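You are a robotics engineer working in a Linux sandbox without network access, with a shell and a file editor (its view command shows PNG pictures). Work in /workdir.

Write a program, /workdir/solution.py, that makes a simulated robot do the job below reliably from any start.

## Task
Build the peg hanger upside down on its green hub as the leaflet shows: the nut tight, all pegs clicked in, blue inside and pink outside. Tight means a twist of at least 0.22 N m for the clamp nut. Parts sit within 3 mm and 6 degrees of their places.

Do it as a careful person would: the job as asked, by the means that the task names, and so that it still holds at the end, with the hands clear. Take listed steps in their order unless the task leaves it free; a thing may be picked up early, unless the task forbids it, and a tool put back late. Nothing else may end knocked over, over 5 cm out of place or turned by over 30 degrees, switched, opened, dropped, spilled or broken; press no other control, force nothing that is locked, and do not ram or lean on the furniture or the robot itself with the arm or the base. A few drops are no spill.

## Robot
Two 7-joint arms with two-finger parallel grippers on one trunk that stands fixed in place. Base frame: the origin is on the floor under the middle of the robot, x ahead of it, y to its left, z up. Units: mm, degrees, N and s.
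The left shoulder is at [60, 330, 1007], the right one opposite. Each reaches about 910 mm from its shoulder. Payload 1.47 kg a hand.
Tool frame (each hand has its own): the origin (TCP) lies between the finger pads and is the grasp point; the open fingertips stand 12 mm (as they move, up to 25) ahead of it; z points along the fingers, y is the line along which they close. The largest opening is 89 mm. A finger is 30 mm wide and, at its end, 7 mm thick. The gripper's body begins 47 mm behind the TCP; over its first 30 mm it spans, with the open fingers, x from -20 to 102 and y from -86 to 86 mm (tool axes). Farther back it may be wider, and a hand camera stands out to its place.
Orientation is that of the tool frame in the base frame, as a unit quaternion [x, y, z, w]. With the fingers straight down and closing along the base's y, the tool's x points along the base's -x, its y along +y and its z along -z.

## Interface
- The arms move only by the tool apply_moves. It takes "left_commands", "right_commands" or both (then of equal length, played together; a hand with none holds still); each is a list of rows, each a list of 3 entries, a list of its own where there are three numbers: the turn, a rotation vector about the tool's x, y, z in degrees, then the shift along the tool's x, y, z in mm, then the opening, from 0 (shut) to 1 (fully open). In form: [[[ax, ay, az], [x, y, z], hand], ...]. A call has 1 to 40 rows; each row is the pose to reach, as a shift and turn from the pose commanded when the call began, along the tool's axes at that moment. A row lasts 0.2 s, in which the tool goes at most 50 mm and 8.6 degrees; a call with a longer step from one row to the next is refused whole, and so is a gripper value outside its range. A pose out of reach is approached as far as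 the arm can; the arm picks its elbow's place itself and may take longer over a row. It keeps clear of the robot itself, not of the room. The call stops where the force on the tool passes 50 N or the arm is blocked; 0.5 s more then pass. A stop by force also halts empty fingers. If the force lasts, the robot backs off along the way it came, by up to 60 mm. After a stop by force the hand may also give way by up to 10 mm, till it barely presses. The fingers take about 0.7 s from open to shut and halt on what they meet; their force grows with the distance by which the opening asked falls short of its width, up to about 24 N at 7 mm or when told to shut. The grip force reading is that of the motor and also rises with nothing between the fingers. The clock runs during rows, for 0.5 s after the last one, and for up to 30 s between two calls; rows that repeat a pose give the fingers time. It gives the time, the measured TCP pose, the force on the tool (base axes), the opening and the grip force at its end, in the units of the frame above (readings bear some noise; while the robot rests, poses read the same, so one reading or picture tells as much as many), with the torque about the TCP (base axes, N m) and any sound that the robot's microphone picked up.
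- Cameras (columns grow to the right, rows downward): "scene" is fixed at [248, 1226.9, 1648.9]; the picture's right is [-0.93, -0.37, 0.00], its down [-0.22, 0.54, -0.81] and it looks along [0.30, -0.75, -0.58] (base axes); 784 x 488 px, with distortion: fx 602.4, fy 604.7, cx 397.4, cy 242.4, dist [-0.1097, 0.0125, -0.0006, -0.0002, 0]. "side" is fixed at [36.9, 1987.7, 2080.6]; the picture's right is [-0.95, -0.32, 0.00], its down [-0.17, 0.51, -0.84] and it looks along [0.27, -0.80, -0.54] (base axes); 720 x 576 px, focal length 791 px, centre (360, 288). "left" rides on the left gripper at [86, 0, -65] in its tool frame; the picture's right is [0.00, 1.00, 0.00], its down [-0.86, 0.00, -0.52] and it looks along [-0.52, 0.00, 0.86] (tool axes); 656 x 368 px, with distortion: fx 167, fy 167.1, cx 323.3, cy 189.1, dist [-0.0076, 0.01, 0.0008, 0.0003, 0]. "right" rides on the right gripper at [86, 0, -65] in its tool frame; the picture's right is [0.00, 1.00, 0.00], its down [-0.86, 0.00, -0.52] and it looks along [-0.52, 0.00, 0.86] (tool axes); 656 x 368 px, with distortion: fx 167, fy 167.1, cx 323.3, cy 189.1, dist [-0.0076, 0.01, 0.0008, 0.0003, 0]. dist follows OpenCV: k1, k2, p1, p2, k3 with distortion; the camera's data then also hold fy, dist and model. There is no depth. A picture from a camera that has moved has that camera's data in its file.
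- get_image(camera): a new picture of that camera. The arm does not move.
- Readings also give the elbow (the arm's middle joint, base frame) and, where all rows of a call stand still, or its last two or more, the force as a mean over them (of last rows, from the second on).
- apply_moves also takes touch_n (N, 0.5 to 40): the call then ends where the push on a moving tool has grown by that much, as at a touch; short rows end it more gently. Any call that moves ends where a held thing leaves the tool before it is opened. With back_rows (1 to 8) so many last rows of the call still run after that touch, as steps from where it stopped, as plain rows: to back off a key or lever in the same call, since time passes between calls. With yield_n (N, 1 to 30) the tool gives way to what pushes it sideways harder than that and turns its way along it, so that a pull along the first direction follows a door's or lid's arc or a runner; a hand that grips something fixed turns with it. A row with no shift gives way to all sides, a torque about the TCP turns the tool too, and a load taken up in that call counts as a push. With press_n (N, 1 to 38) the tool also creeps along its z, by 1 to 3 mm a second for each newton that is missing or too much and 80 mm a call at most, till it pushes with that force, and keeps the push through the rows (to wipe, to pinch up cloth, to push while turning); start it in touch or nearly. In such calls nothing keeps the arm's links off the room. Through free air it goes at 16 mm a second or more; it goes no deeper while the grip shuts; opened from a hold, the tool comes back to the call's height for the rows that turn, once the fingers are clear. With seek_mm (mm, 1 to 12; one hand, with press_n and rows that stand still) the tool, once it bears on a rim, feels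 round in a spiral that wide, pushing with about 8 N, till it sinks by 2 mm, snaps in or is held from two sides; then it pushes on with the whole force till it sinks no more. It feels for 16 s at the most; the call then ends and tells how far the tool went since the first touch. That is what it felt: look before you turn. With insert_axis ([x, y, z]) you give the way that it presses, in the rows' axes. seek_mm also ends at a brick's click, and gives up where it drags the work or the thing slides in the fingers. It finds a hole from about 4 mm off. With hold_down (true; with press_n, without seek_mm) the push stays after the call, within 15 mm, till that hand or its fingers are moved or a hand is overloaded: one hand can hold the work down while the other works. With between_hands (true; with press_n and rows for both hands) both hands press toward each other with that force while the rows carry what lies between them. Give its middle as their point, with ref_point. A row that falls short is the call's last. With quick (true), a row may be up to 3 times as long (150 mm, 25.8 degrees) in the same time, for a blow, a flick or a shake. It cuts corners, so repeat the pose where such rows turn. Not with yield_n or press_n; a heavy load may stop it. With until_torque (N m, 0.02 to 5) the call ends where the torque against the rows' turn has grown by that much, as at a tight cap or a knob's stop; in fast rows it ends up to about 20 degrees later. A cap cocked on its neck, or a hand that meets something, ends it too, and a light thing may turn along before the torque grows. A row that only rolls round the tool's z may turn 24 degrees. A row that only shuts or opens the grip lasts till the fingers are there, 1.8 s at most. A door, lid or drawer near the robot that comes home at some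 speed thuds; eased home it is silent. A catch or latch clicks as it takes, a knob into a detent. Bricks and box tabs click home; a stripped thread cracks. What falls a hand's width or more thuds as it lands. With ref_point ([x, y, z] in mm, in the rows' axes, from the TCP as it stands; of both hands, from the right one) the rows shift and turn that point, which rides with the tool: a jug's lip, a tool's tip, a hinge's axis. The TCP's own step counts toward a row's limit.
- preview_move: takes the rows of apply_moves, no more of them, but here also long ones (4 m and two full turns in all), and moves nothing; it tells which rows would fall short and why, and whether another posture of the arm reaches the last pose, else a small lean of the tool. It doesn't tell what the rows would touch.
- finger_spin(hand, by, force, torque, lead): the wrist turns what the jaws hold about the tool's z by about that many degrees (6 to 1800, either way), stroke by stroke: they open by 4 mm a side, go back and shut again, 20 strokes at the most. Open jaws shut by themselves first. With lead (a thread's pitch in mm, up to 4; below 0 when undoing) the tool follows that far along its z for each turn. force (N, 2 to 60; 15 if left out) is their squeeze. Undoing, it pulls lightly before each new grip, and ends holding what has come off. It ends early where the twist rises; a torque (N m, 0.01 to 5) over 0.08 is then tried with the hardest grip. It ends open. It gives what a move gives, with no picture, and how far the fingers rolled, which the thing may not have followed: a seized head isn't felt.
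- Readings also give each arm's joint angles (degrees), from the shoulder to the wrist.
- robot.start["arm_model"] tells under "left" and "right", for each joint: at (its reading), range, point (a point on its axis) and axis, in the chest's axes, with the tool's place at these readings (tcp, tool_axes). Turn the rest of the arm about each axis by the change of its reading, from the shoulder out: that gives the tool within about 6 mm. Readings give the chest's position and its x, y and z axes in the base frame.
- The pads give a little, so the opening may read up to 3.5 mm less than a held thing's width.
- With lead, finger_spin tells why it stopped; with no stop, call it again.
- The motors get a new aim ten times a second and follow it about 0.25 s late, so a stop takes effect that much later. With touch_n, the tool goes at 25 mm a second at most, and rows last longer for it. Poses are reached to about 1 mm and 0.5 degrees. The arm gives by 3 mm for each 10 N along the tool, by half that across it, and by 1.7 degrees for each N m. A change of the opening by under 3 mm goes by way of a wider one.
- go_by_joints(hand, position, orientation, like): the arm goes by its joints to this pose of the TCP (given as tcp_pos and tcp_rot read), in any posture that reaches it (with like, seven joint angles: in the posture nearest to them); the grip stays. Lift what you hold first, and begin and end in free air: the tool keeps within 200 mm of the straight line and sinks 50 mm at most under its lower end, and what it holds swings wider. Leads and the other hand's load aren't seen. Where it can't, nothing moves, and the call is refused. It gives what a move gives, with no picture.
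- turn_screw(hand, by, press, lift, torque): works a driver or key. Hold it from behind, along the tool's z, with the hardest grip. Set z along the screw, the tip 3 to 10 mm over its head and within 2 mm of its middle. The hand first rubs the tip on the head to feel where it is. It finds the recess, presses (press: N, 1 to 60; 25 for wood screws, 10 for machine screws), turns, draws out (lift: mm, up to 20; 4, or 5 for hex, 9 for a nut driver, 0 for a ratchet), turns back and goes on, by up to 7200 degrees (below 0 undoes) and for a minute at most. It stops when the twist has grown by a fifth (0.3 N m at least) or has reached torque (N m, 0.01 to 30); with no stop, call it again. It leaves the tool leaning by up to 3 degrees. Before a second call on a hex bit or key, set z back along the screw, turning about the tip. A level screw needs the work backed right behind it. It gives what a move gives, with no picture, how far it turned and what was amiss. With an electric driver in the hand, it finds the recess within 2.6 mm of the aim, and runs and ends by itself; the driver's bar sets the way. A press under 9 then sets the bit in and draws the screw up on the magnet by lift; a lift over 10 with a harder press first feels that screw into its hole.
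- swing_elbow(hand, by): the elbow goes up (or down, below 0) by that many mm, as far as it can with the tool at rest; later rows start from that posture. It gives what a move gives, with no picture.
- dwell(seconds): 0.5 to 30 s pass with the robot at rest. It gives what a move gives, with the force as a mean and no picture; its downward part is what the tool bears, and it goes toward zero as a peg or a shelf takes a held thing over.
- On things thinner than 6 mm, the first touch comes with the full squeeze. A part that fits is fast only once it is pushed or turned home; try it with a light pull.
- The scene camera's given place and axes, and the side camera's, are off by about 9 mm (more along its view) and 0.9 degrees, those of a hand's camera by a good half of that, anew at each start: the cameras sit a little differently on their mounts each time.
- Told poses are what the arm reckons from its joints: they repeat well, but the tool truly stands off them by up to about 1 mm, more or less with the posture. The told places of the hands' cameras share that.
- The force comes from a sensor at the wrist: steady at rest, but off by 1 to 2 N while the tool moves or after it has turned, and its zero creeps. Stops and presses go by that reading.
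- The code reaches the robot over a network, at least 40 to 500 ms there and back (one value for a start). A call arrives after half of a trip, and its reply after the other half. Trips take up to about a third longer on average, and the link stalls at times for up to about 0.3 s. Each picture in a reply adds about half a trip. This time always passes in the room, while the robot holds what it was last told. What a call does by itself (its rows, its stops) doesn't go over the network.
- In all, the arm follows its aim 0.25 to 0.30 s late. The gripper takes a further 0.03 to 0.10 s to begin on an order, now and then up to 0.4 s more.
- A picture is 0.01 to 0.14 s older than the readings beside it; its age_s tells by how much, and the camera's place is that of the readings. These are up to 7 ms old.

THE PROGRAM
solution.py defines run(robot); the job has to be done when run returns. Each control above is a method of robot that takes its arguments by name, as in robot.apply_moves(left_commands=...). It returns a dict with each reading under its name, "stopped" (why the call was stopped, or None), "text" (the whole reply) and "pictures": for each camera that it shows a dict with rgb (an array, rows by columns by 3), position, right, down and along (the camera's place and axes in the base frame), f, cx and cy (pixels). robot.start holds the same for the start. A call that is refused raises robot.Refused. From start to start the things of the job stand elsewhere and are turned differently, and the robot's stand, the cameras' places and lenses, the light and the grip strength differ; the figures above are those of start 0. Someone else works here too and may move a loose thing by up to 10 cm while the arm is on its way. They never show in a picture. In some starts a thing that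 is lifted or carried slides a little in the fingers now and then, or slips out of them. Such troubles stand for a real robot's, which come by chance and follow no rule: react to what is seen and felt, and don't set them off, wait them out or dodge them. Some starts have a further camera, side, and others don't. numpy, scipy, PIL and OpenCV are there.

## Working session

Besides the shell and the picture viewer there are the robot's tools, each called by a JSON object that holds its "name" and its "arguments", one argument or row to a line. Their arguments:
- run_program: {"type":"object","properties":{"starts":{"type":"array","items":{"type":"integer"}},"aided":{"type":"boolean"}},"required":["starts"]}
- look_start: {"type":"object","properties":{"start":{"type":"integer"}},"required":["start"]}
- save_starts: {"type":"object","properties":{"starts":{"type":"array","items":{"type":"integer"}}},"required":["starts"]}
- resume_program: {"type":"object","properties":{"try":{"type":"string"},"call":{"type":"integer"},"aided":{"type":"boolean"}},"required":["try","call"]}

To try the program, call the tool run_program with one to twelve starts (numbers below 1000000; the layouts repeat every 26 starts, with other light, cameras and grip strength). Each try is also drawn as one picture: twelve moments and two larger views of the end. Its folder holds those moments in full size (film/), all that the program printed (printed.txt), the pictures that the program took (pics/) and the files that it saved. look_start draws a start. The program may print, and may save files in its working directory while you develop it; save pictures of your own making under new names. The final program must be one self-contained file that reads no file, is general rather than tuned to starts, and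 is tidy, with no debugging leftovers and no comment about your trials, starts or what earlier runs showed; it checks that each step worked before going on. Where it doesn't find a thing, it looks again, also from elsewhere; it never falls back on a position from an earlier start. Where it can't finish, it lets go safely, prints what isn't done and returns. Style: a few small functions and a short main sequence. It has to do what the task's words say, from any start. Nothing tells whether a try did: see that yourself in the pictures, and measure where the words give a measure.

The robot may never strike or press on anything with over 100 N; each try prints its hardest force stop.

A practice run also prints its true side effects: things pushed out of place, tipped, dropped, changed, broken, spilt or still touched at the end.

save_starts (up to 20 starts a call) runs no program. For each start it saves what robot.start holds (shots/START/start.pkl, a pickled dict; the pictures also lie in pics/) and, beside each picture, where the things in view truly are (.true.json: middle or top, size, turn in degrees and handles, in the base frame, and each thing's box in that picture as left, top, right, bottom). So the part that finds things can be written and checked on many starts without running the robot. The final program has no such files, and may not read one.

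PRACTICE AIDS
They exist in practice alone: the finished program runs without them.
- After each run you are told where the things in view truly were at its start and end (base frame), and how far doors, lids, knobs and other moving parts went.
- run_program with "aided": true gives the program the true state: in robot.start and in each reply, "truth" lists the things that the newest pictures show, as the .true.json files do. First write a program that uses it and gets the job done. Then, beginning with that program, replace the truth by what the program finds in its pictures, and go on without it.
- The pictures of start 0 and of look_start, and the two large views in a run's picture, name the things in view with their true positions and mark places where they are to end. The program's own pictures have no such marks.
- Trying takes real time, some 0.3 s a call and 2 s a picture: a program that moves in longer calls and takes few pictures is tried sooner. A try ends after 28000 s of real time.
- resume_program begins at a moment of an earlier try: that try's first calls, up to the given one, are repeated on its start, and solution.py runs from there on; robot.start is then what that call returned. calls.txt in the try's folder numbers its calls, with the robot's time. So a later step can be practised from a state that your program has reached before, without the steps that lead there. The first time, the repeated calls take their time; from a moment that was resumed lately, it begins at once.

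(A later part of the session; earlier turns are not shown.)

```bash
cd /workdir && cat src/a_head.py src/b_picture.py src/c_hand.py src/d_parts.py
```

```text
"""Builds the peg hanger on its hub: five arms, the clamp nut, five blue and five pink pegs.

Poses are 4 x 4 matrices in the base frame (mm, degrees). Every place is measured with the hand
cameras; only the sizes of the kit's parts and of the gripper are given.
"""
import copy
import functools
import itertools
from collections import namedtuple

import cv2
import numpy as np
from scipy import ndimage
from scipy.optimize import least_squares, linear_sum_assignment
from scipy.spatial import KDTree
from scipy.spatial.transform import Rotation

X, Y, Z = np.eye(3)


# ---------------------------------------------------------------- poses

def shift(x=0.0, y=0.0, z=0.0):
    pose = np.eye(4)
    pose[:3, 3] = x, y, z
    return pose


def turn(axis, degrees):
    """Rotation about a unit axis; an array of angles gives a stack of poses."""
    a = np.radians(degrees)[..., None, None]
    cross = np.zeros((4, 4))
    cross[:3, :3] = np.cross(np.eye(3), axis)
    return np.eye(4) + np.sin(a) * cross + (1 - np.cos(a)) * (cross @ cross)


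def screw(numbers):
    """Pose from six numbers, a shift and a rotation vector; rows of them give a stack of poses."""
    pose = np.tile(np.eye(4), numbers.shape[:-1] + (1, 1))
    pose[..., :3, 3], pose[..., :3, :3] = numbers[..., :3], Rotation.from_rotvec(numbers[..., 3:6], degrees=True).as_matrix()
    return pose


def unscrew(pose):
    return np.r_[pose[:3, 3], Rotation.from_matrix(pose[:3, :3]).as_rotvec(degrees=True)]


def flat(x, y, z, yaw=0.0):
    return shift(x, y, z) @ turn(Z, yaw)


def inv(pose):
    return np.linalg.inv(pose)


def apply(pose, points):
    """Points moved by a pose, or by each of a stack of poses."""
    return np.asarray(points, float) @ pose[..., :3, :3].swapaxes(-1, -2) + (place(pose)[:, None] if pose.ndim > 2 else place(pose))


def place(pose):
    return pose[..., :3, 3]


def bearing(vector):
    return np.degrees(np.arctan2(vector[..., 1], vector[..., 0]))


def apart(a, b):
    return np.linalg.norm(place(a)[..., :2] - place(b)[..., :2], axis=-1)


def sine(degrees):
    return abs(np.sin(np.radians(degrees)))


def grid(*axes):
    return np.stack(np.meshgrid(*axes, indexing="ij"), -1).astype(float)


def ring(degrees):
    a = np.radians(degrees)
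    return np.stack([np.cos(a), np.sin(a), 0 * a], -1)


# ---------------------------------------------------------------- pictures

TABLE_BROWN = np.array([79, 61, 48.5])
CONTRAST = {"green": (-1, 1, 0), "wood": (0.8, 0.8, -1), "white": (0, 0, 1), "blue": (-1, 0, 1), "pink": (0.6, -1.2, 0.9)}


class Picture:
    """A white-balanced picture of a hand's camera; black stands for what it doesn't show."""

    def __init__(self, data, hand):
        axes = np.array([data["right"], data["down"], data["along"]], float).T
        self.told = shift(*data["position"])
        self.told[:3, :3] = Rotation.from_matrix(axes).as_matrix()
        self.hand, self.pose = hand, self.told @ screw(hand.mount)
        self.focal = np.array([data["f"], data.get("fy", data["f"])])
        self.centre = np.array([data["cx"], data["cy"]])
        self.lens = np.array(data.get("dist", np.zeros(5)), float)
        self.rgb = (data["rgb"] * hand.balance).astype(np.float32)
        body = gripper(round(hand.width))
        self.fingers, self.brim = apply(hand.pose, body[body[:, 2] > -46]), apply(hand.pose, (30, 0, -47))

    def distance(self, points):
        return np.linalg.norm(points - place(self.pose), axis=-1)

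    def project(self, points):
        local = (points - place(self.pose)) @ self.pose[:3, :3]
        depth = np.maximum(local[..., 2], 1e-3)
        x, y = np.clip(local[..., 0] / depth, -3, 3), np.clip(local[..., 1] / depth, -3, 3)
        k1, k2, p1, p2, k3 = self.lens
        r2 = np.minimum(x * x + y * y, 6)
        gain = 1 + r2 * (k1 + r2 * (k2 + r2 * k3))
        bent = [x * gain + 2 * p1 * x * y + p2 * (r2 + 2 * x * x),
                y * gain + 2 * p2 * x * y + p1 * (r2 + 2 * y * y)]
        return np.stack(bent, -1) * self.focal + self.centre

    def colours(self, pixels):
        rows = pixels.reshape(-1, pixels.shape[-2], 2).astype(np.float32)
        found = [cv2.remap(self.rgb, part, None, cv2.INTER_CUBIC) for part in np.array_split(rows, len(rows) // 30000 + 1)]
        return np.maximum(np.concatenate(found), 0).reshape(pixels.shape[:-1] + (3,))

    def sample(self, points):
        return self.colours(self.project(points))

    def without(self, points):
        """A copy that is black where the gripper or these points stand in the way."""
        other, mask, points = copy.copy(self), np.zeros(self.rgb.shape[:2], np.uint8), np.r_[points, self.fingers]
        mask[int(self.project(self.brim)[1]):] = 1
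        pixels = self.project(points).round().astype(int)
        seen = ((pixels >= 0) & (pixels < mask.shape[::-1])).all(1)
        sizes = np.clip(600 / self.distance(points), 2, 9).round()
        for size in np.unique(sizes[seen]):
            dots = np.zeros_like(mask)
            dots[tuple(pixels[seen & (sizes == size)].T[::-1])] = 1
            mask |= cv2.dilate(dots, round_kernel(size))
        other.rgb = self.rgb * (1 - mask[..., None])
        return other


def round_kernel(radius):
    return cv2.getStructuringElement(cv2.MORPH_ELLIPSE, (2 * int(radius) + 1,) * 2)


def ramp(value, low, high):
    return np.clip((value - low) / (high - low), 0, 1)


def share(colour, rgb):
    """How well, from 0 to 1, each pixel fits a named colour."""
    red, green, blue = np.moveaxis(np.log(rgb + 6), -1, 0)
    u, v, light = green - red, blue - green, rgb.max(-1)
    if colour == "green":
        return ramp(u, 0.1, 0.25) * ramp(v, -0.08, -0.18) * ramp(light, 25, 40)
    if colour == "blue":
        return ramp(u + v, 0.08, 0.25) * ramp(v, 0, 0.08) * ramp(u, -0.04, 0.04) * ramp(light, 20, 35)
    if colour == "pink":
        return ramp(u, -0.25, -0.4) * ramp(v, -0.06, 0.06) * ramp(light, 30, 50)
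    if colour == "wood":
        return ramp(u, -0.05, -0.15) * ramp(v, -0.22, -0.32) * ramp(rgb[..., 1], 66, 82)
    if colour == "table":
        return ramp(u, -0.06, -0.12) * ramp(v, 0.04, -0.01) * ramp(rgb[..., 1], 140, 120)
    return ramp(rgb.min(-1), 60, 88) * ramp(np.hypot(u, v + 0.04), 0.22, 0.13)


def find_edges(picture, pose, piece, reach):
    """Looks within reach mm of a convex piece's outline for the places where its colour ends.

    Gives the outline's points in the piece's frame, the pixels of the edges, the outline's normals
    in the picture, and which of the points have an edge.
    """
    corners, colour, normal, is_hole = piece
    pixels = picture.project(apply(pose, corners))
    hull = cv2.convexHull(pixels.astype(np.float32), returnPoints=False)[:, 0]
    hull = np.r_[hull, hull[0]]
    sides = np.diff(pixels[hull], axis=0)
    run = np.r_[0, np.cumsum(np.linalg.norm(sides, axis=1) + 1e-6)]
    count = int(np.clip(run[-1] / 3, 16, 90))
    at = (np.arange(count) + 0.5) * run[-1] / count
    points = np.stack([np.interp(at, run, values) for values in corners[hull].T], 1)
    out = (sides / np.diff(run)[:, None])[np.searchsorted(run, at) - 1, ::-1] * [1, -1] * (-1 if is_hole else 1)
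    pixels = picture.project(apply(pose, points))
    span = np.clip(reach * picture.focal[0] / picture.distance(apply(pose, points)), 1.2, 14)
    steps = np.arange(-span.max() - 3, span.max() + 3, 0.25)
    rgb = picture.colours(pixels[:, None] + out[:, None] * steps[:, None])
    drop = -ndimage.gaussian_filter1d(rgb @ CONTRAST["white" if is_hole else colour], 3, order=1) * 4
    rows, best = np.arange(count), np.where(abs(steps) <= span[:, None], drop, -1e9).argmax(1)
    before, peak, after = (drop[rows, best + k] for k in (-1, 0, 1))
    offset = steps[best] + 0.125 * (before - after) / np.minimum(before - 2 * peak + after, -1e-6)
    inside, outside = rgb[rows, best - 9], rgb[rows, best + 9]
    good = (peak > 4) & (peak >= np.maximum(before, after)) & (share(colour, inside) > 0.4) & (outside.max(1) > 0.5)
    if colour != "white" and not is_hole:
        good &= (share(colour, outside) < 0.6) & (np.ptp(outside, axis=1) > 0.12 * outside.max(1))
    if normal is not None:
        good &= (place(picture.pose) - apply(pose, points)) @ pose[:3, :3] @ normal > 0.35 * picture.distance(apply(pose, points))
    return points, pixels + out * offset[:, None], out, good


def fit(model, spread, reaches):
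    """Fits numbers, each expected within its spread of zero, to edges.

    model(numbers) yields (picture, pose, piece). Gives the numbers and, for each piece, the share
    of its outline that lies on an edge in the end.
    """
    def misses(trial):
        return [((picture.project(apply(pose, points[good])) - pixels[good]) * out[good]).sum(1)
                for (picture, pose, _), (points, pixels, out, good) in zip(model(trial), found)]

    spread = np.array(spread, float)
    numbers = 0 * spread
    for reach in reaches:
        found = [find_edges(*outline, reach) for outline in model(numbers)]
        numbers = numbers + spread * least_squares(
            lambda step: np.concatenate(misses(numbers + spread * step) + [0.5 * (numbers / spread + step)]),
            0 * spread, loss="soft_l1" if reach > 2 else "cauchy", f_scale=0.4, max_nfev=25).x
    return numbers, np.array([(abs(miss) < 0.8).sum() / len(edges[0]) for miss, edges in zip(misses(numbers), found)])


# ---------------------------------------------------------------- hands

CAMERA = shift(86, 0, -65) @ turn(Y, -31)
FINGERTIP = 24


class Trouble(Exception):
    """A step didn't work."""


def pointing(yaw, tilt=0.0):
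    """Fingers down with the camera on the side of yaw, then tilted so that they point that way."""
    return turn(Z, yaw) @ turn(X, 180) @ turn(Y, tilt)


class Hand:
    """One arm with its gripper and its camera. grip is the tool's pose in the frame of the held part."""

    def __init__(self, robot, name):
        self.robot, self.name, self.side = robot, name, 1 if name == "left" else -1
        model, chest = robot.start["arm_model"][name], np.array(robot.start["chest position"])
        self.zero, self.limits = np.array(model["at"]), np.array(model["range"])
        self.points = np.array(model["point"]) + chest
        self.axes = np.array(model["axis"]) / np.linalg.norm(model["axis"], axis=1, keepdims=True)
        self.zero_pose = shift(*(model["tcp"] + chest))
        self.zero_pose[:3, :3] = Rotation.from_matrix(np.transpose(model["tool_axes"])).as_matrix()
        self.shoulder = self.points[0]
        self.home = shift(*self.shoulder + [270, 190 * self.side, 50]) @ pointing(0)
        self.balance, self.mount, self.opening, self.held, self.grip = None, np.zeros(6), 89.0, None, None
        self.read(robot.start)

    def read(self, reply):
        self.pose = shift(*reply[self.name + "_tcp_pos"])
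        self.pose[:3, :3] = Rotation.from_quat(reply[self.name + "_tcp_rot"]).as_matrix()
        self.width, self.joints = reply[self.name + "_grip_width"], np.array(reply[self.name + "_joint angles"])
        self.text = reply["text"]
        if self.held:
            self.held.pose = self.pose @ inv(self.grip)
            if self.width < 4:
                self.held = None
                raise Trouble("a part slipped out of the fingers")
        return reply["stopped"]

    def forward(self, joints):
        """Tool poses for rows of joint angles, with each joint's point and axis."""
        frame, points, axes = np.tile(np.eye(4), (len(joints), 1, 1)), [], []
        for point, axis, angle in zip(self.points, self.axes, (joints - self.zero).T):
            points.append(frame[:, :3] @ np.r_[point, 1])
            axes.append(frame[:, :3, :3] @ axis)
            frame = frame @ (shift(*point) @ turn(axis, angle) @ shift(*-point))
        return frame @ self.zero_pose, np.stack(points, 1), np.stack(axes, 1)

    def solve(self, poses, like=None):
        """Joint angles for a stack of poses, with the elbow up or like given ones, and whether each is well within reach."""
        poses = np.reshape(poses, (-1, 4, 4))
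        joints = np.tile([0, 30, 0, 75, 0, 60, 0.0] if like is None else like, (len(poses), 1))
        if like is None:
            joints[:, 0] = np.sign(self.axes[0, 2]) * bearing(place(poses) - 200 * poses[:, :3, 2] - self.shoulder)
            roll = inv(self.forward(joints)[0]) @ poses
            joints[:, 6] = np.sign(self.axes[0, 2]) * bearing(roll[:, :2, 0] + roll[:, 1::-1, 1] * [1, -1])
        for _ in range(16):
            tools, points, axes = self.forward(joints)
            twist = Rotation.from_matrix(poses[:, :3, :3] @ tools[:, :3, :3].transpose(0, 2, 1)).as_rotvec()
            error = np.c_[(place(poses) - place(tools)) / 300, twist]
            slope = np.concatenate([np.cross(axes, place(tools)[:, None] - points) / 300, axes], 2)
            slope[:, 2] = 0
            step = slope @ np.linalg.solve(slope.transpose(0, 2, 1) @ slope + 1e-3 * np.eye(6), error[..., None])
            joints += np.degrees(step[..., 0]) / np.maximum(1, abs(step).max(1) / 0.45)
            joints[:, 3] = np.maximum(joints[:, 3], 33)
        if like is None:
            joints[:, 6] = (joints[:, 6] + 180) % 360 - 180
        inside = ((joints > self.limits[:, 0] + 6) & (joints < self.limits[:, 1] - 6)).all(1)
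        return joints, inside & (np.linalg.norm(error, axis=1) < 0.002)

    def reaches(self, poses, rise=0):
        """Which poses of a stack are within reach, also when lifted by rise."""
        poses = np.reshape(poses, (-1, 4, 4))
        good = np.linalg.norm(place(poses) - 250 * poses[:, :3, 2] - self.shoulder, axis=1) < 790
        for height in {0, rise}:
            if good.any():
                good[good] = self.solve(shift(z=height) @ poses[good])[1]
        return good

    def raised(self, pose, height):
        """The pose lifted to a height and drawn in toward the shoulder as far as the reach asks for."""
        inward = ring(bearing(self.shoulder - place(pose)))
        poses = np.array([shift(*inward[:2] * way, max(height - pose[2, 3], 0)) @ pose for way in range(0, 120, 4)])
        return poses[self.reaches(poses).argmax()]

    def swing(self, goal):
        """Goes by the joints, in legs so short that the robot has no other way to choose; tells why it stopped, if it did."""
        legs = np.linspace(self.joints, goal, 2 + int(abs(goal - self.joints).max() / 55))[1:]
        for joints, pose in zip(legs, self.forward(legs)[0]):
            try:
                reply = self.robot.go_by_joints(hand=self.name, position=place(pose).tolist(), like=joints.tolist(),
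                                                orientation=Rotation.from_matrix(pose[:3, :3]).as_quat().tolist())
            except self.robot.Refused as refusal:
                return str(refusal)
            if self.read(reply):
                return reply["stopped"]

    def move(self, *poses, opening=None, step=30.0, rest=0, **options):
        """Goes through the poses in straight lines; tells why the call was stopped, if it was."""
        self.opening = self.opening if opening is None else opening
        rows, last = [], np.zeros(6)
        for pose in poses or [self.pose]:
            goal = unscrew(inv(self.pose) @ pose)
            count = 1 + int(max(np.linalg.norm(goal[:3] - last[:3]) / step, np.linalg.norm(goal[3:] - last[3:]) / 7))
            rows += [[row[3:].tolist(), row[:3].tolist(), self.opening / 89]
                     for row in np.linspace(last, goal, count + 1)[1:]]
            last = goal
        rows += rows[-1:] * rest
        return self.read(self.robot.apply_moves(**{self.name + "_commands": rows}, **options))

    def press(self, force, rest=2, **options):
        """Pushes straight down, however the tool is tilted."""
        return self.move(rest=rest, press_n=force, insert_axis=(-self.pose[2, :3]).tolist(), **options)

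    def body(self):
        """Points of the gripper and of what it holds, in the tool frame."""
        held = apply(inv(self.grip), SHAPES[self.held.kind]) if self.held else np.zeros((0, 3))
        return np.r_[gripper(round(self.width)), held]

    def picture(self):
        """A new picture; the first one, which shows mostly table, sets the white balance."""
        data = self.robot.get_image(camera=self.name)["pictures"][self.name]
        if self.balance is None:
            rgb = data["rgb"].reshape(-1, 3)
            self.balance = TABLE_BROWN / np.median(rgb[rgb[:, 0] > 1.3 * rgb[:, 2] + 3], 0)
        return Picture(data, self)


# ---------------------------------------------------------------- shapes

def solid(*boxes, step=4.0):
    """Points that fill boxes, each given as x from, x to, y from, y to, z from, z to."""
    return np.concatenate([grid(*(np.linspace(low, high, 2 + int((high - low) / step))
                                  for low, high in zip(box[::2], box[1::2]))).reshape(-1, 3) for box in boxes])


def disc(radius, low, high):
    points = solid((-radius, radius, -radius, radius, low, high))
    return points[np.hypot(points[:, 0], points[:, 1]) < radius + 1]


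@functools.lru_cache(None)
def gripper(opening):
    """Points of the gripper, the camera and the wrist in the tool frame."""
    h = opening / 2
    link = solid((-8, 8, 0, 38, -8, 0), step=6)
    link[:, 2] -= link[:, 1] * (0.5 + opening / 150)
    half = np.r_[solid((-15, 15, h, h + 7, 14, 24), (-15, 15, h, h + 13, -15, 14), (-15, 15, h, h + 16, -47, -15), step=6),
                 link + [0, h + 15, -16],
                 solid((-25, 32, 0, 55, -80, -46), (-38, 38, 0, 55, -170, -80), (-58, -30, 0, 19, -125, -78),
                       (38, 110, 0, 18, -125, -88), (70, 110, 0, 18, -88, -62), (-52, 52, 0, 52, -290, -150), step=11)]
    return np.r_[half, half * [1, -1, 1]].astype(np.float32)


# An arm's origin is under its root hole, the nut's under its middle, a peg's at the tip of its stem.
SOCKETS = {"blue": 73, "pink": 131}
SHAPES = {"arm": solid((-10, 143, -9, 9, 0, 13)), "nut": np.r_[disc(36, 0, 4), disc(16, 4, 22)],
          **dict.fromkeys(SOCKETS, solid((-2, 2, -2, 2, 0, 9), (-8, 8, -6, 6, 9, 45), (-6, 6, -6, 6, 45, 81)))}
COUNTS = {"arm": 5, "nut": 1, "blue": 5, "pink": 5}
NAMES = {"hub": "hub", "arm": "hanger arm", "nut": "clamp nut", "blue": "blue peg", "pink": "pink peg"}
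ARM_TOP, BOSS_TOP, STEM, RACK_HEIGHT = 12, 14, 9, 16

# The hub's origin is the middle of its upper face, with x along a spoke of the jig.
PIN_RADIUS, JIG_HEIGHT = 27.5, 73.5
SPOKES = turn(Z, np.arange(5) * 72.0)
JIG = np.concatenate([disc(46, -6, 10), disc(5, 0, 24), disc(30, -JIG_HEIGHT, -6), solid((-60, 60, -60, 60, -17, -6))] + [
    apply(spoke, solid((0, 175, -14, 14, -17, -6), (75, 175, -6, 6, -6, 0), (143, 157, -7, 7, -JIG_HEIGHT, -17)))
    for spoke in SPOKES])
SHAPES["hub"] = disc(46, 0, 0)


def block(*box):
    return grid(box[:2], box[2:4], box[4:]).reshape(-1, 3)


def circles(radius, *heights, x=0.0):
    return np.concatenate([radius * ring(np.arange(0, 360, 6)) + [x, 0, z] for z in heights])


# The convex pieces whose outlines show on an upright part, and on one that may lie in any way; flat ones have a normal.
Piece = namedtuple("Piece", "corners colour normal is_hole", defaults=(None, False))
PIECES = {"hub": [Piece(circles(46, -4.3, 0), "green")] + [Piece(apply(spoke, block(80, 175, -14, 14, -17, -6.3)), "wood") for spoke in SPOKES],
          "arm": [Piece(block(-10, 143, -9, 9, ARM_TOP, ARM_TOP), "white", Z), Piece(circles(4.35, ARM_TOP), "white", Z, True)] +
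                 [Piece(circles(3.2, BOSS_TOP, x=x), "white", Z, True) for x in SOCKETS.values()],
          "nut": [Piece(circles(36, 0, 4), "green"), Piece(circles(3.5, 22), "green", Z, True)],
          "socket": [Piece(circles(3.2, STEM), "white", Z, True)],
          **{colour: [Piece(np.r_[circles(6.7, STEM, 12), block(-8.5, 8.5, -6, 6, 23, 23), block(-3.5, 3.5, -6, 6, 80.3, 80.3)], colour)]
             for colour in SOCKETS}}
ALL_PIECES = {"arm": PIECES["arm"] + [Piece(block(-10, 143, -9, 9, 0, 0), "white", -Z), Piece(circles(4.35, 0), "white", -Z, True)] +
                     [Piece(block(-10, 143, y, y, 0, ARM_TOP), "white", np.sign(y) * Y) for y in (-9, 9)] +
                     [Piece(circles(3.2, 0, x=x), "white", -Z, True) for x in SOCKETS.values()] +
                     [Piece(circles(8, ARM_TOP, BOSS_TOP, x=x), "white") for x in SOCKETS.values()],
              "nut": PIECES["nut"] + [Piece(circles(16.7, 4, 22), "green"), Piece(circles(3.5, 0), "green", -Z, True)],
              **{colour: PIECES[colour] + [Piece(circles(2.8, 0, STEM), colour)] for colour in SOCKETS}}
COLOURS = {kind: pieces[0].colour for kind, pieces in ALL_PIECES.items()}

# The frame in a part's middle, with x along its length.
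MIDDLES = {"arm": shift(66.5, 0, 6), "nut": shift(z=6), **dict.fromkeys(SOCKETS, shift(z=41) @ turn(Y, -90))}


class Part:
    def __init__(self, kind, pose):
        self.kind, self.name, self.pose, self.mounted = kind, NAMES[kind], pose, False

    def points(self):
        return apply(self.pose, SHAPES[self.kind])


class Heights:
    """A map of how high things stand over the table, with a margin round them."""

    def __init__(self, points, table):
        self.map = np.full((700, 900), table, np.float32)
        np.maximum.at(self.map, self.cells(points), points[:, 2])
        self.map = cv2.dilate(self.map, cv2.getStructuringElement(cv2.MORPH_ELLIPSE, (5, 5)))

    def cells(self, points):
        return (np.clip(points[..., 0] / 2 + 0.5, 0, 699).astype(int),
                np.clip(points[..., 1] / 2 + 450.5, 0, 899).astype(int))

    def room(self, poses, points):
        """The least height of the points over the map, at any of the poses."""
        poses = np.reshape(poses, (-1, 4, 4))
        moved = points @ poses[:, :3, :3].transpose(0, 2, 1) + place(poses)[:, None]
        return (moved[..., 2] - self.map[self.cells(moved)]).min()
```

```bash
cd /workdir && cat src/e_see.py src/e2_stray.py src/f_bench.py
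```

```text
# ---------------------------------------------------------------- finding things

def plane(middle, half, z, cell=2.0):
    """A level grid of points round a middle, half mm to each side."""
    half = np.broadcast_to(half, 2)
    return grid(*(np.arange(m - h, m + h, cell) for m, h in zip(middle, half)), [z])[:, :, 0]


def from_above(pictures, points, colour):
    """At each point, from -1 where the pictures show the table there to 1 where they show the colour."""
    total, weights = 0, 1e-12
    for picture in pictures:
        rgb = picture.sample(points)
        miss = share("table", rgb)
        hit, weight = share(colour, rgb) * (1 - miss), picture.distance(points) ** -2
        total, weights = total + weight * (hit - miss), weights + weight * np.maximum(hit + miss, 0.3 * (rgb.max(-1) > 1))
    return (total / weights).astype(np.float32)


def peaks(scores, least, spacing):
    """The cells of a map's local maxima, the best first."""
    scores = ndimage.gaussian_filter(scores.astype(float), 0.7)
    cells, found = np.argwhere((scores == ndimage.maximum_filter(scores, spacing)) & (scores > least)), []
    for cell in sorted(map(tuple, cells), key=lambda cell: -scores[cell]):
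        if all(abs(np.subtract(cell, other)).max() > spacing / 2 for other in found):
            found.append(cell)
    return found


def match(image, inside, around):
    return cv2.filter2D(image, -1, inside / inside.sum() - around / around.sum(), borderType=cv2.BORDER_CONSTANT)


def find_hub(pictures):
    """The hub roughly: a green disc in a wooden surround at the same place in all pictures."""
    radius, best = np.linalg.norm(plane((0, 0), 66, 0, 4), axis=-1), (0, None)
    for z in range(600, 950, 10):
        points = plane((600, 0), (350, 500), z, 4)
        rgb = np.array([picture.sample(points) for picture in pictures])
        image = (share("green", rgb) - share("wood", rgb)).mean(0).astype(np.float32)
        scores = match(image, radius < 44, (radius > 48) & (radius < 60))
        best = max(best, (scores.max(), tuple(points.reshape(-1, 3)[scores.argmax()])))
    if best[0] < 0.7:
        return None
    hubs = flat(*best[1]) @ turn(Z, np.arange(-36, 36.0))
    rails = np.concatenate([apply(spoke, solid((85, 165, -10, 10, -4, -4))) for spoke in SPOKES])
    return max(hubs, key=lambda hub: sum(share("wood", p.sample(apply(hub, rails))).sum() for p in pictures))


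def calibrate(hand, pictures, hub):
    """Finds the hub and the camera's error on its mount together, from views of the hub all round."""
    def model(numbers):
        for picture in pictures:
            picture.pose = picture.told @ screw(numbers[:6])
            yield from ((picture, hub @ flat(*numbers[6:]), piece) for piece in PIECES["hub"])

    numbers, met = fit(model, [6, 6, 6, 0.6, 0.6, 0.6, 10, 10, 10, 3], (12, 6, 3, 1.5))
    hand.mount = numbers[:6]
    return hub @ flat(*numbers[6:]), met.mean()


def find_tall(pictures, hub):
    """Points on top of big pale things beyond the hub, such as the leaflet, which leans back from its foot."""
    pictures = [picture.without(apply(hub, JIG)) for picture in pictures]
    points = plane(place(hub)[:2] + [350, 0], (250, 800), hub[2, 3] - JIG_HEIGHT, 4)
    image = from_above(pictures, points, "white")
    nearest_seen = ndimage.distance_transform_edt(image == 0, return_distances=False, return_indices=True)
    pale = ndimage.binary_opening(image[tuple(nearest_seen)] > 0.1, np.ones((7, 7)))
    pale = np.maximum.accumulate(ndimage.binary_propagation(ndimage.binary_erosion(pale, np.ones((13, 13))), mask=pale))
    points[..., 2] += np.minimum(4 + 2.2 * 4 * pale.cumsum(0), 280)
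    return points[pale]


def measure(pictures, pose, pieces, spread, about=None):
    """Fits a thing's pose to its pieces' outlines, and tells what share of each was met at best.

    spread holds how far off the pose may be along and about the axes of its own frame, or of the frame about.
    """
    free, about = np.flatnonzero(spread), pose if about is None else about
    moved = lambda numbers: about @ screw(numbers @ np.eye(6)[free]) @ inv(about) @ pose
    numbers, met = fit(lambda numbers: ((picture, moved(numbers), piece) for picture in pictures for piece in pieces),
                       np.array(spread)[free], (5, 2.5, 1.2))
    return moved(numbers), met.reshape(len(pictures), -1).max(0)


def is_there(met):
    """Whether enough of a part's outline, and of a hole if it has any, was met."""
    return met[0] > 0.2 and met[int(len(met) > 1):].max() > 0.3


def best_fit(pictures, poses, pieces, spread, about=None):
    """Measures from each of several first guesses in the nearest pictures and keeps the best."""
    near = sorted(pictures, key=lambda picture: picture.distance(place(poses[0])))[:4]
    return max((measure(near, pose, pieces, spread, about) for pose in poses), key=lambda result: result[1].sum())


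def find_arms(pictures, points):
    image, offsets = from_above(pictures, points + ARM_TOP * Z, "white"), plane((1, 1), 91, 0)
    yaws, scores, found = np.arange(0, 180, 4), [], []
    for yaw in yaws:
        along, across, _ = np.moveaxis(abs(offsets @ turn(Z, yaw)[:3, :3]), -1, 0)
        scores.append(match(image, (along < 76) & (across < 8), (along < 88) & (across < 24) & ((along > 79) | (across > 16))))
    for cell in peaks(np.max(scores, 0), 1.15, 13):
        middle = flat(*points[cell], yaws[np.argmax([score[cell] for score in scores])])
        if all(abs(apply(inv(arm), place(middle))[1]) > 12 or apart(arm @ shift(66.5), middle) > 110 for arm in found):
            pose, met = best_fit(pictures, middle @ turn(Z, [0, 180]) @ shift(-66.5), PIECES["arm"], (5, 3, 0, 0, 0, 3))
            if met[0] > 0.3 and is_there(met):
                found.append(pose)
    return found


def find_nuts(pictures, points):
    radius = np.linalg.norm(plane((1, 1), 57, 0), axis=-1)
    scores = match(from_above(pictures, points + 4 * Z, "green"), radius < 35, (radius > 40) & (radius < 52))
    fits = [measure(pictures, shift(*points[cell]), PIECES["nut"], (5, 5, 0, 0, 0, 0)) for cell in peaks(scores, 1.2, 35)]
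    return [pose for pose, met in fits if met[0] > 0.3]


def find_pegs(pictures, points, colour):
    """Pegs that stand in the rack: their colour fills the same upright line in all pictures."""
    points = points[::2, ::2] + [0, 0, RACK_HEIGHT - STEM]
    scores = np.mean([from_above(pictures, points + z * Z, colour) for z in (25, 42, 58, 75)], 0)
    fits = [best_fit(pictures, shift(*points[cell]) @ turn(Z, [0, 60, 120]), PIECES[colour], (3, 3, 0, 0, 0, 20))
            for cell in peaks(scores, 0.6, 9)]
    return [pose for pose, met in fits if met[0] > 0.4]


def find_parts(pictures, points, kind):
    if kind in SOCKETS:
        return find_pegs(pictures, points, kind)
    return find_arms(pictures, points) if kind == "arm" else find_nuts(pictures, points)


def find_table(pictures, points):
    """The outline of the table's top."""
    bare = ndimage.binary_opening(from_above(pictures, points, "white") < -0.6, iterations=12)
    return cv2.convexHull(points[bare][:, :2].astype(np.float32))


def carve(pictures, points, colour):
    """At each point, from -1 where the pictures look through it at the table to 1 where all of them show the colour."""
    total, weights = 0, 0.5
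    for picture in pictures:
        miss = share("table", picture.rgb)
        hit = share(colour, picture.rgb) * (1 - miss)
        votes = np.dstack([hit - miss, np.maximum(hit + miss, 0.4 * (picture.rgb.max(-1) > 1))])
        pixels = picture.project(points).astype(np.float32).reshape(len(points), -1, 2)
        vote, weight = np.moveaxis(cv2.remap(votes, pixels, None, cv2.INTER_LINEAR), -1, 0)
        total, weights = total + vote, weights + weight
    return (total / weights).reshape(points.shape[:-1])


def search(filled, points, kind):
    """The pose at which a part best fills a carved grid with nothing round it, by rounds of random trials; and its score."""
    random, shape, low, cell = np.random.default_rng(0), apply(inv(MIDDLES[kind]), SHAPES[kind]), points[0, 0, 0], np.ptp(points[:2, 0, 0, 0])
    around = solid(np.c_[shape.min(0) - 9, shape.max(0) + 9].ravel())
    gaps = KDTree(shape).query(around)[0]
    inside, around = random.choice(shape, 90), random.choice(around[(gaps > 6) & (gaps < 10)], 60)
    weights = np.maximum(filled.ravel(), 0.01).astype(float) ** 8
    poses = screw(np.c_[random.choice(points.reshape(-1, 3), 8000, p=weights / weights.sum()), random.normal(0, 180, (8000, 3))])
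    for size in (12, 9, 7, 5, 4, 3, 2, 1.5, 1, 0.7):
        poses[:, 2, 3] += np.maximum(low[2] - apply(poses, inside)[..., 2].min(1), 0)
        cover, spill = (ndimage.map_coordinates(filled, (apply(poses, sample) - low).T / cell, order=1).mean(0) for sample in (inside, around))
        scores = cover - 0.5 * np.maximum(spill, 0) - (poses[:, 2, 3] - low[2]) / 1000
        best = poses[np.argsort(-scores)[:int(12 * size)]]
        poses = np.r_[best, random.choice(best, 2500) @ screw(random.normal(0, size, (2500, 6)) * [1, 0.4, 0.4, 3, 1, 1])]
    return best[0] @ inv(MIDDLES[kind]), scores.max()


def turned_over(pose, kind):
    """The poses in which a part fills nearly the same room."""
    return np.array([pose @ MIDDLES[kind] @ turn(Z, end) @ turn(X, roll) @ inv(MIDDLES[kind])
                     for end in (0, 180)[:1 + (kind != "nut")] for roll in ROLLS[kind]])


ROLLS = {"arm": (0, 90, 180, 270), "nut": (0, 180), **dict.fromkeys(SOCKETS, (0, 60, 120))}


# ---------------------------------------------------------------- the bench

# Views: the yaw, distance and lean of the camera; for the loose parts, first the place beside the hub.
HUB_VIEWS = [(0, 260, 25), (-140, 190, 0), (-70, 170, 0), (0, 160, 35), (70, 170, 0), (100, 200, 30), (140, 190, 0)]
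CHECK_VIEWS = [[(-80, 210, 10), (0, 230, 0), (80, 210, 10)], [(140, 260, 0), (40, 240, 30), (-40, 240, 30), (-140, 260, 0)]]
TABLE_VIEWS = [[(-30, 150, 0, 300, 10), (-30, 330, 80, 270, 20), (-30, 330, 0, 340, 0), (-30, 330, -80, 270, 20)],
               [(130, 150, 0, 260, 10), (100, 450, 0, 280, 10), (-130, 480, 120, 280, 0), (-130, 120, -120, 260, 0),
                (-50, 60, -60, 260, 35), (0, 80, 0, 280, 40)]]


class Bench:
    """What is known of the things on the table, and the hands' ways over them."""

    def __init__(self, robot):
        self.hands = [Hand(robot, "left"), Hand(robot, "right")]
        self.hub, self.table, self.outline = None, 0.0, None
        self.fixed, self.parts, self.holes = np.zeros((0, 3)), [], []

    def loose(self, kind):
        return [part for part in self.parts if part.kind == kind and not part.mounted]

    def from_edge(self, point):
        return cv2.pointPolygonTest(self.outline, point[:2].tolist(), True)

    def points(self, *skipped):
        return np.concatenate([self.fixed] + [part.points() for part in self.parts if part not in skipped])

    def heights(self, *skipped, under=1e4):
        points = self.points(*skipped)
        return Heights(points[points[:, 2] < self.table + under], self.table)

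    def swing(self, hand, goal):
        """Swings a hand to a pose or over it, rising first as far as the way there needs."""
        tops = self.heights(hand.held)
        for height in min(hand.pose[2, 3], goal[2, 3]) + np.arange(0, 400, 15):
            start = hand.raised(hand.pose, height)
            way = np.linspace(hand.solve(start, hand.joints)[0][0], hand.solve(hand.raised(goal, height))[0][0], 50)
            if tops.room(hand.forward(way)[0], hand.body()) > 18:
                break
        else:
            raise Trouble("there is no free way for the hand")
        if np.linalg.norm(place(start) - place(hand.pose)) > 3:
            hand.move(start)
        if hand.swing(way[-1]):
            raise Trouble("the hand didn't get through")

    def park(self, *hands):
        for hand in hands:
            if apart(hand.pose, hand.home) > 20:
                self.swing(hand, hand.home)

    def travel(self, hand, *poses, opening=None):
        """Takes a hand through poses in free air, with the other one out of the way."""
        self.park(*(other for other in self.hands if other is not hand))
        self.swing(hand, poses[0])
        if opening or np.linalg.norm(place(poses[-1]) - place(hand.pose)) > 4:
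            hand.move(*poses, opening=opening, step=20)

    def view(self, hand, target, yaw, distance, lean):
        """A picture of a point; the camera leans and backs off as much more as reach and room ask for."""
        tops, away = self.heights(hand.held), flat(*target, bearing(target - hand.shoulder))
        for more, back in sorted(itertools.product(range(-20, 50, 5), range(0, 150, 30)), key=lambda way: abs(way[0]) + way[1]):
            pose = away @ turn(Y, -more) @ pointing(yaw, lean) @ shift(z=-distance - back) @ inv(CAMERA)
            if hand.reaches(pose)[0] and tops.room(pose, hand.body()) > 30:
                self.travel(hand, pose)
                break
        return hand.picture()

    def hide(self, picture, part):
        """The picture without what stands between the camera and a part."""
        own, others = part.points(), self.points(part)[len(self.fixed) if part is self.hub else 0:]
        others = others[others[:, 2] > own[:, 2].min() + 11]
        nearest = KDTree(picture.project(own)).query(picture.project(others))[1]
        return picture.without(others[picture.distance(others) < picture.distance(own)[nearest]])

    def find_hub(self):
        """Finds the hub, the table's height and the leaflet, and calibrates both cameras on the hub."""
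        self.park(*self.hands)
        for x, z in ((520, 90), (420, 130)):
            overview = []
            for hand, y in itertools.product(self.hands, (-280, 0)):
                self.travel(hand, shift(*hand.shoulder + [x, y * hand.side, z]) @ pointing(0) @ inv(CAMERA))
                overview.append(hand.picture())
            rough = find_hub(overview)
            if rough is not None:
                break
        else:
            raise Trouble("the hub isn't to be seen")
        self.set_hub(rough, overview)
        pictures = {hand: [picture for picture in overview if picture.hand is hand] +
                    [self.view(hand, place(rough), *view) for view in HUB_VIEWS] for hand in self.hands[::-1]}
        (first, first_met), (second, second_met) = (calibrate(hand, views, rough) for hand, views in pictures.items())
        if min(first_met, second_met) < 0.2:
            raise Trouble("the views of the hub don't agree")
        self.set_hub(first @ screw(unscrew(inv(first) @ second) / 2), overview)
        return [picture for views in pictures.values() for picture in views[:4] + views[-1:]]

    def set_hub(self, pose, overview):
        self.hub, self.table = Part("hub", pose), pose[2, 3] - JIG_HEIGHT
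        self.tall = find_tall(overview, pose)
        self.fixed = np.r_[apply(pose, JIG), self.tall]

    def survey(self, pictures=()):
        """Finds all loose parts anew; while some are missing, it looks again from elsewhere."""
        mounted, pictures = [part for part in self.parts if part.mounted], list(pictures)
        hidden = np.concatenate([apply(self.hub.pose, JIG)] + [part.points() for part in mounted])
        points, leaflet = plane(place(self.hub.pose)[:2] + [50, 50], (330, 720), self.table), Heights(self.tall, self.table)
        for views in TABLE_VIEWS:
            for hand in sorted(self.hands, key=lambda hand: -apart(hand.pose, hand.home)):
                pictures += [self.view(hand, place(self.hub.pose) + [x, y * hand.side, -JIG_HEIGHT], yaw * hand.side, *view)
                             for x, y, yaw, *view in views]
            clear = [picture.without(hidden) for picture in pictures]
            self.outline = find_table(clear, points) if self.outline is None else self.outline
            found = [Part(kind, pose) for kind in COUNTS for pose in find_parts(clear, points, kind)]
            self.parts = mounted + [part for part in found if self.from_edge(part.points().mean(0)) > 0
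                                    and leaflet.room(np.eye(4), part.points().mean(0, keepdims=True)) > -25]
            if all(sum(part.kind == kind for part in self.parts) >= count for kind, count in COUNTS.items()):
                break
        for part in self.parts:
            if part.kind in SOCKETS and not part.mounted and all(apart(part.pose, hole) > 10 for hole in self.holes):
                self.holes.append(part.pose)
                self.fixed = np.r_[self.fixed, solid((-32, 32, -32, 32, 0, RACK_HEIGHT)) + [*place(part.pose)[:2], self.table]]
```

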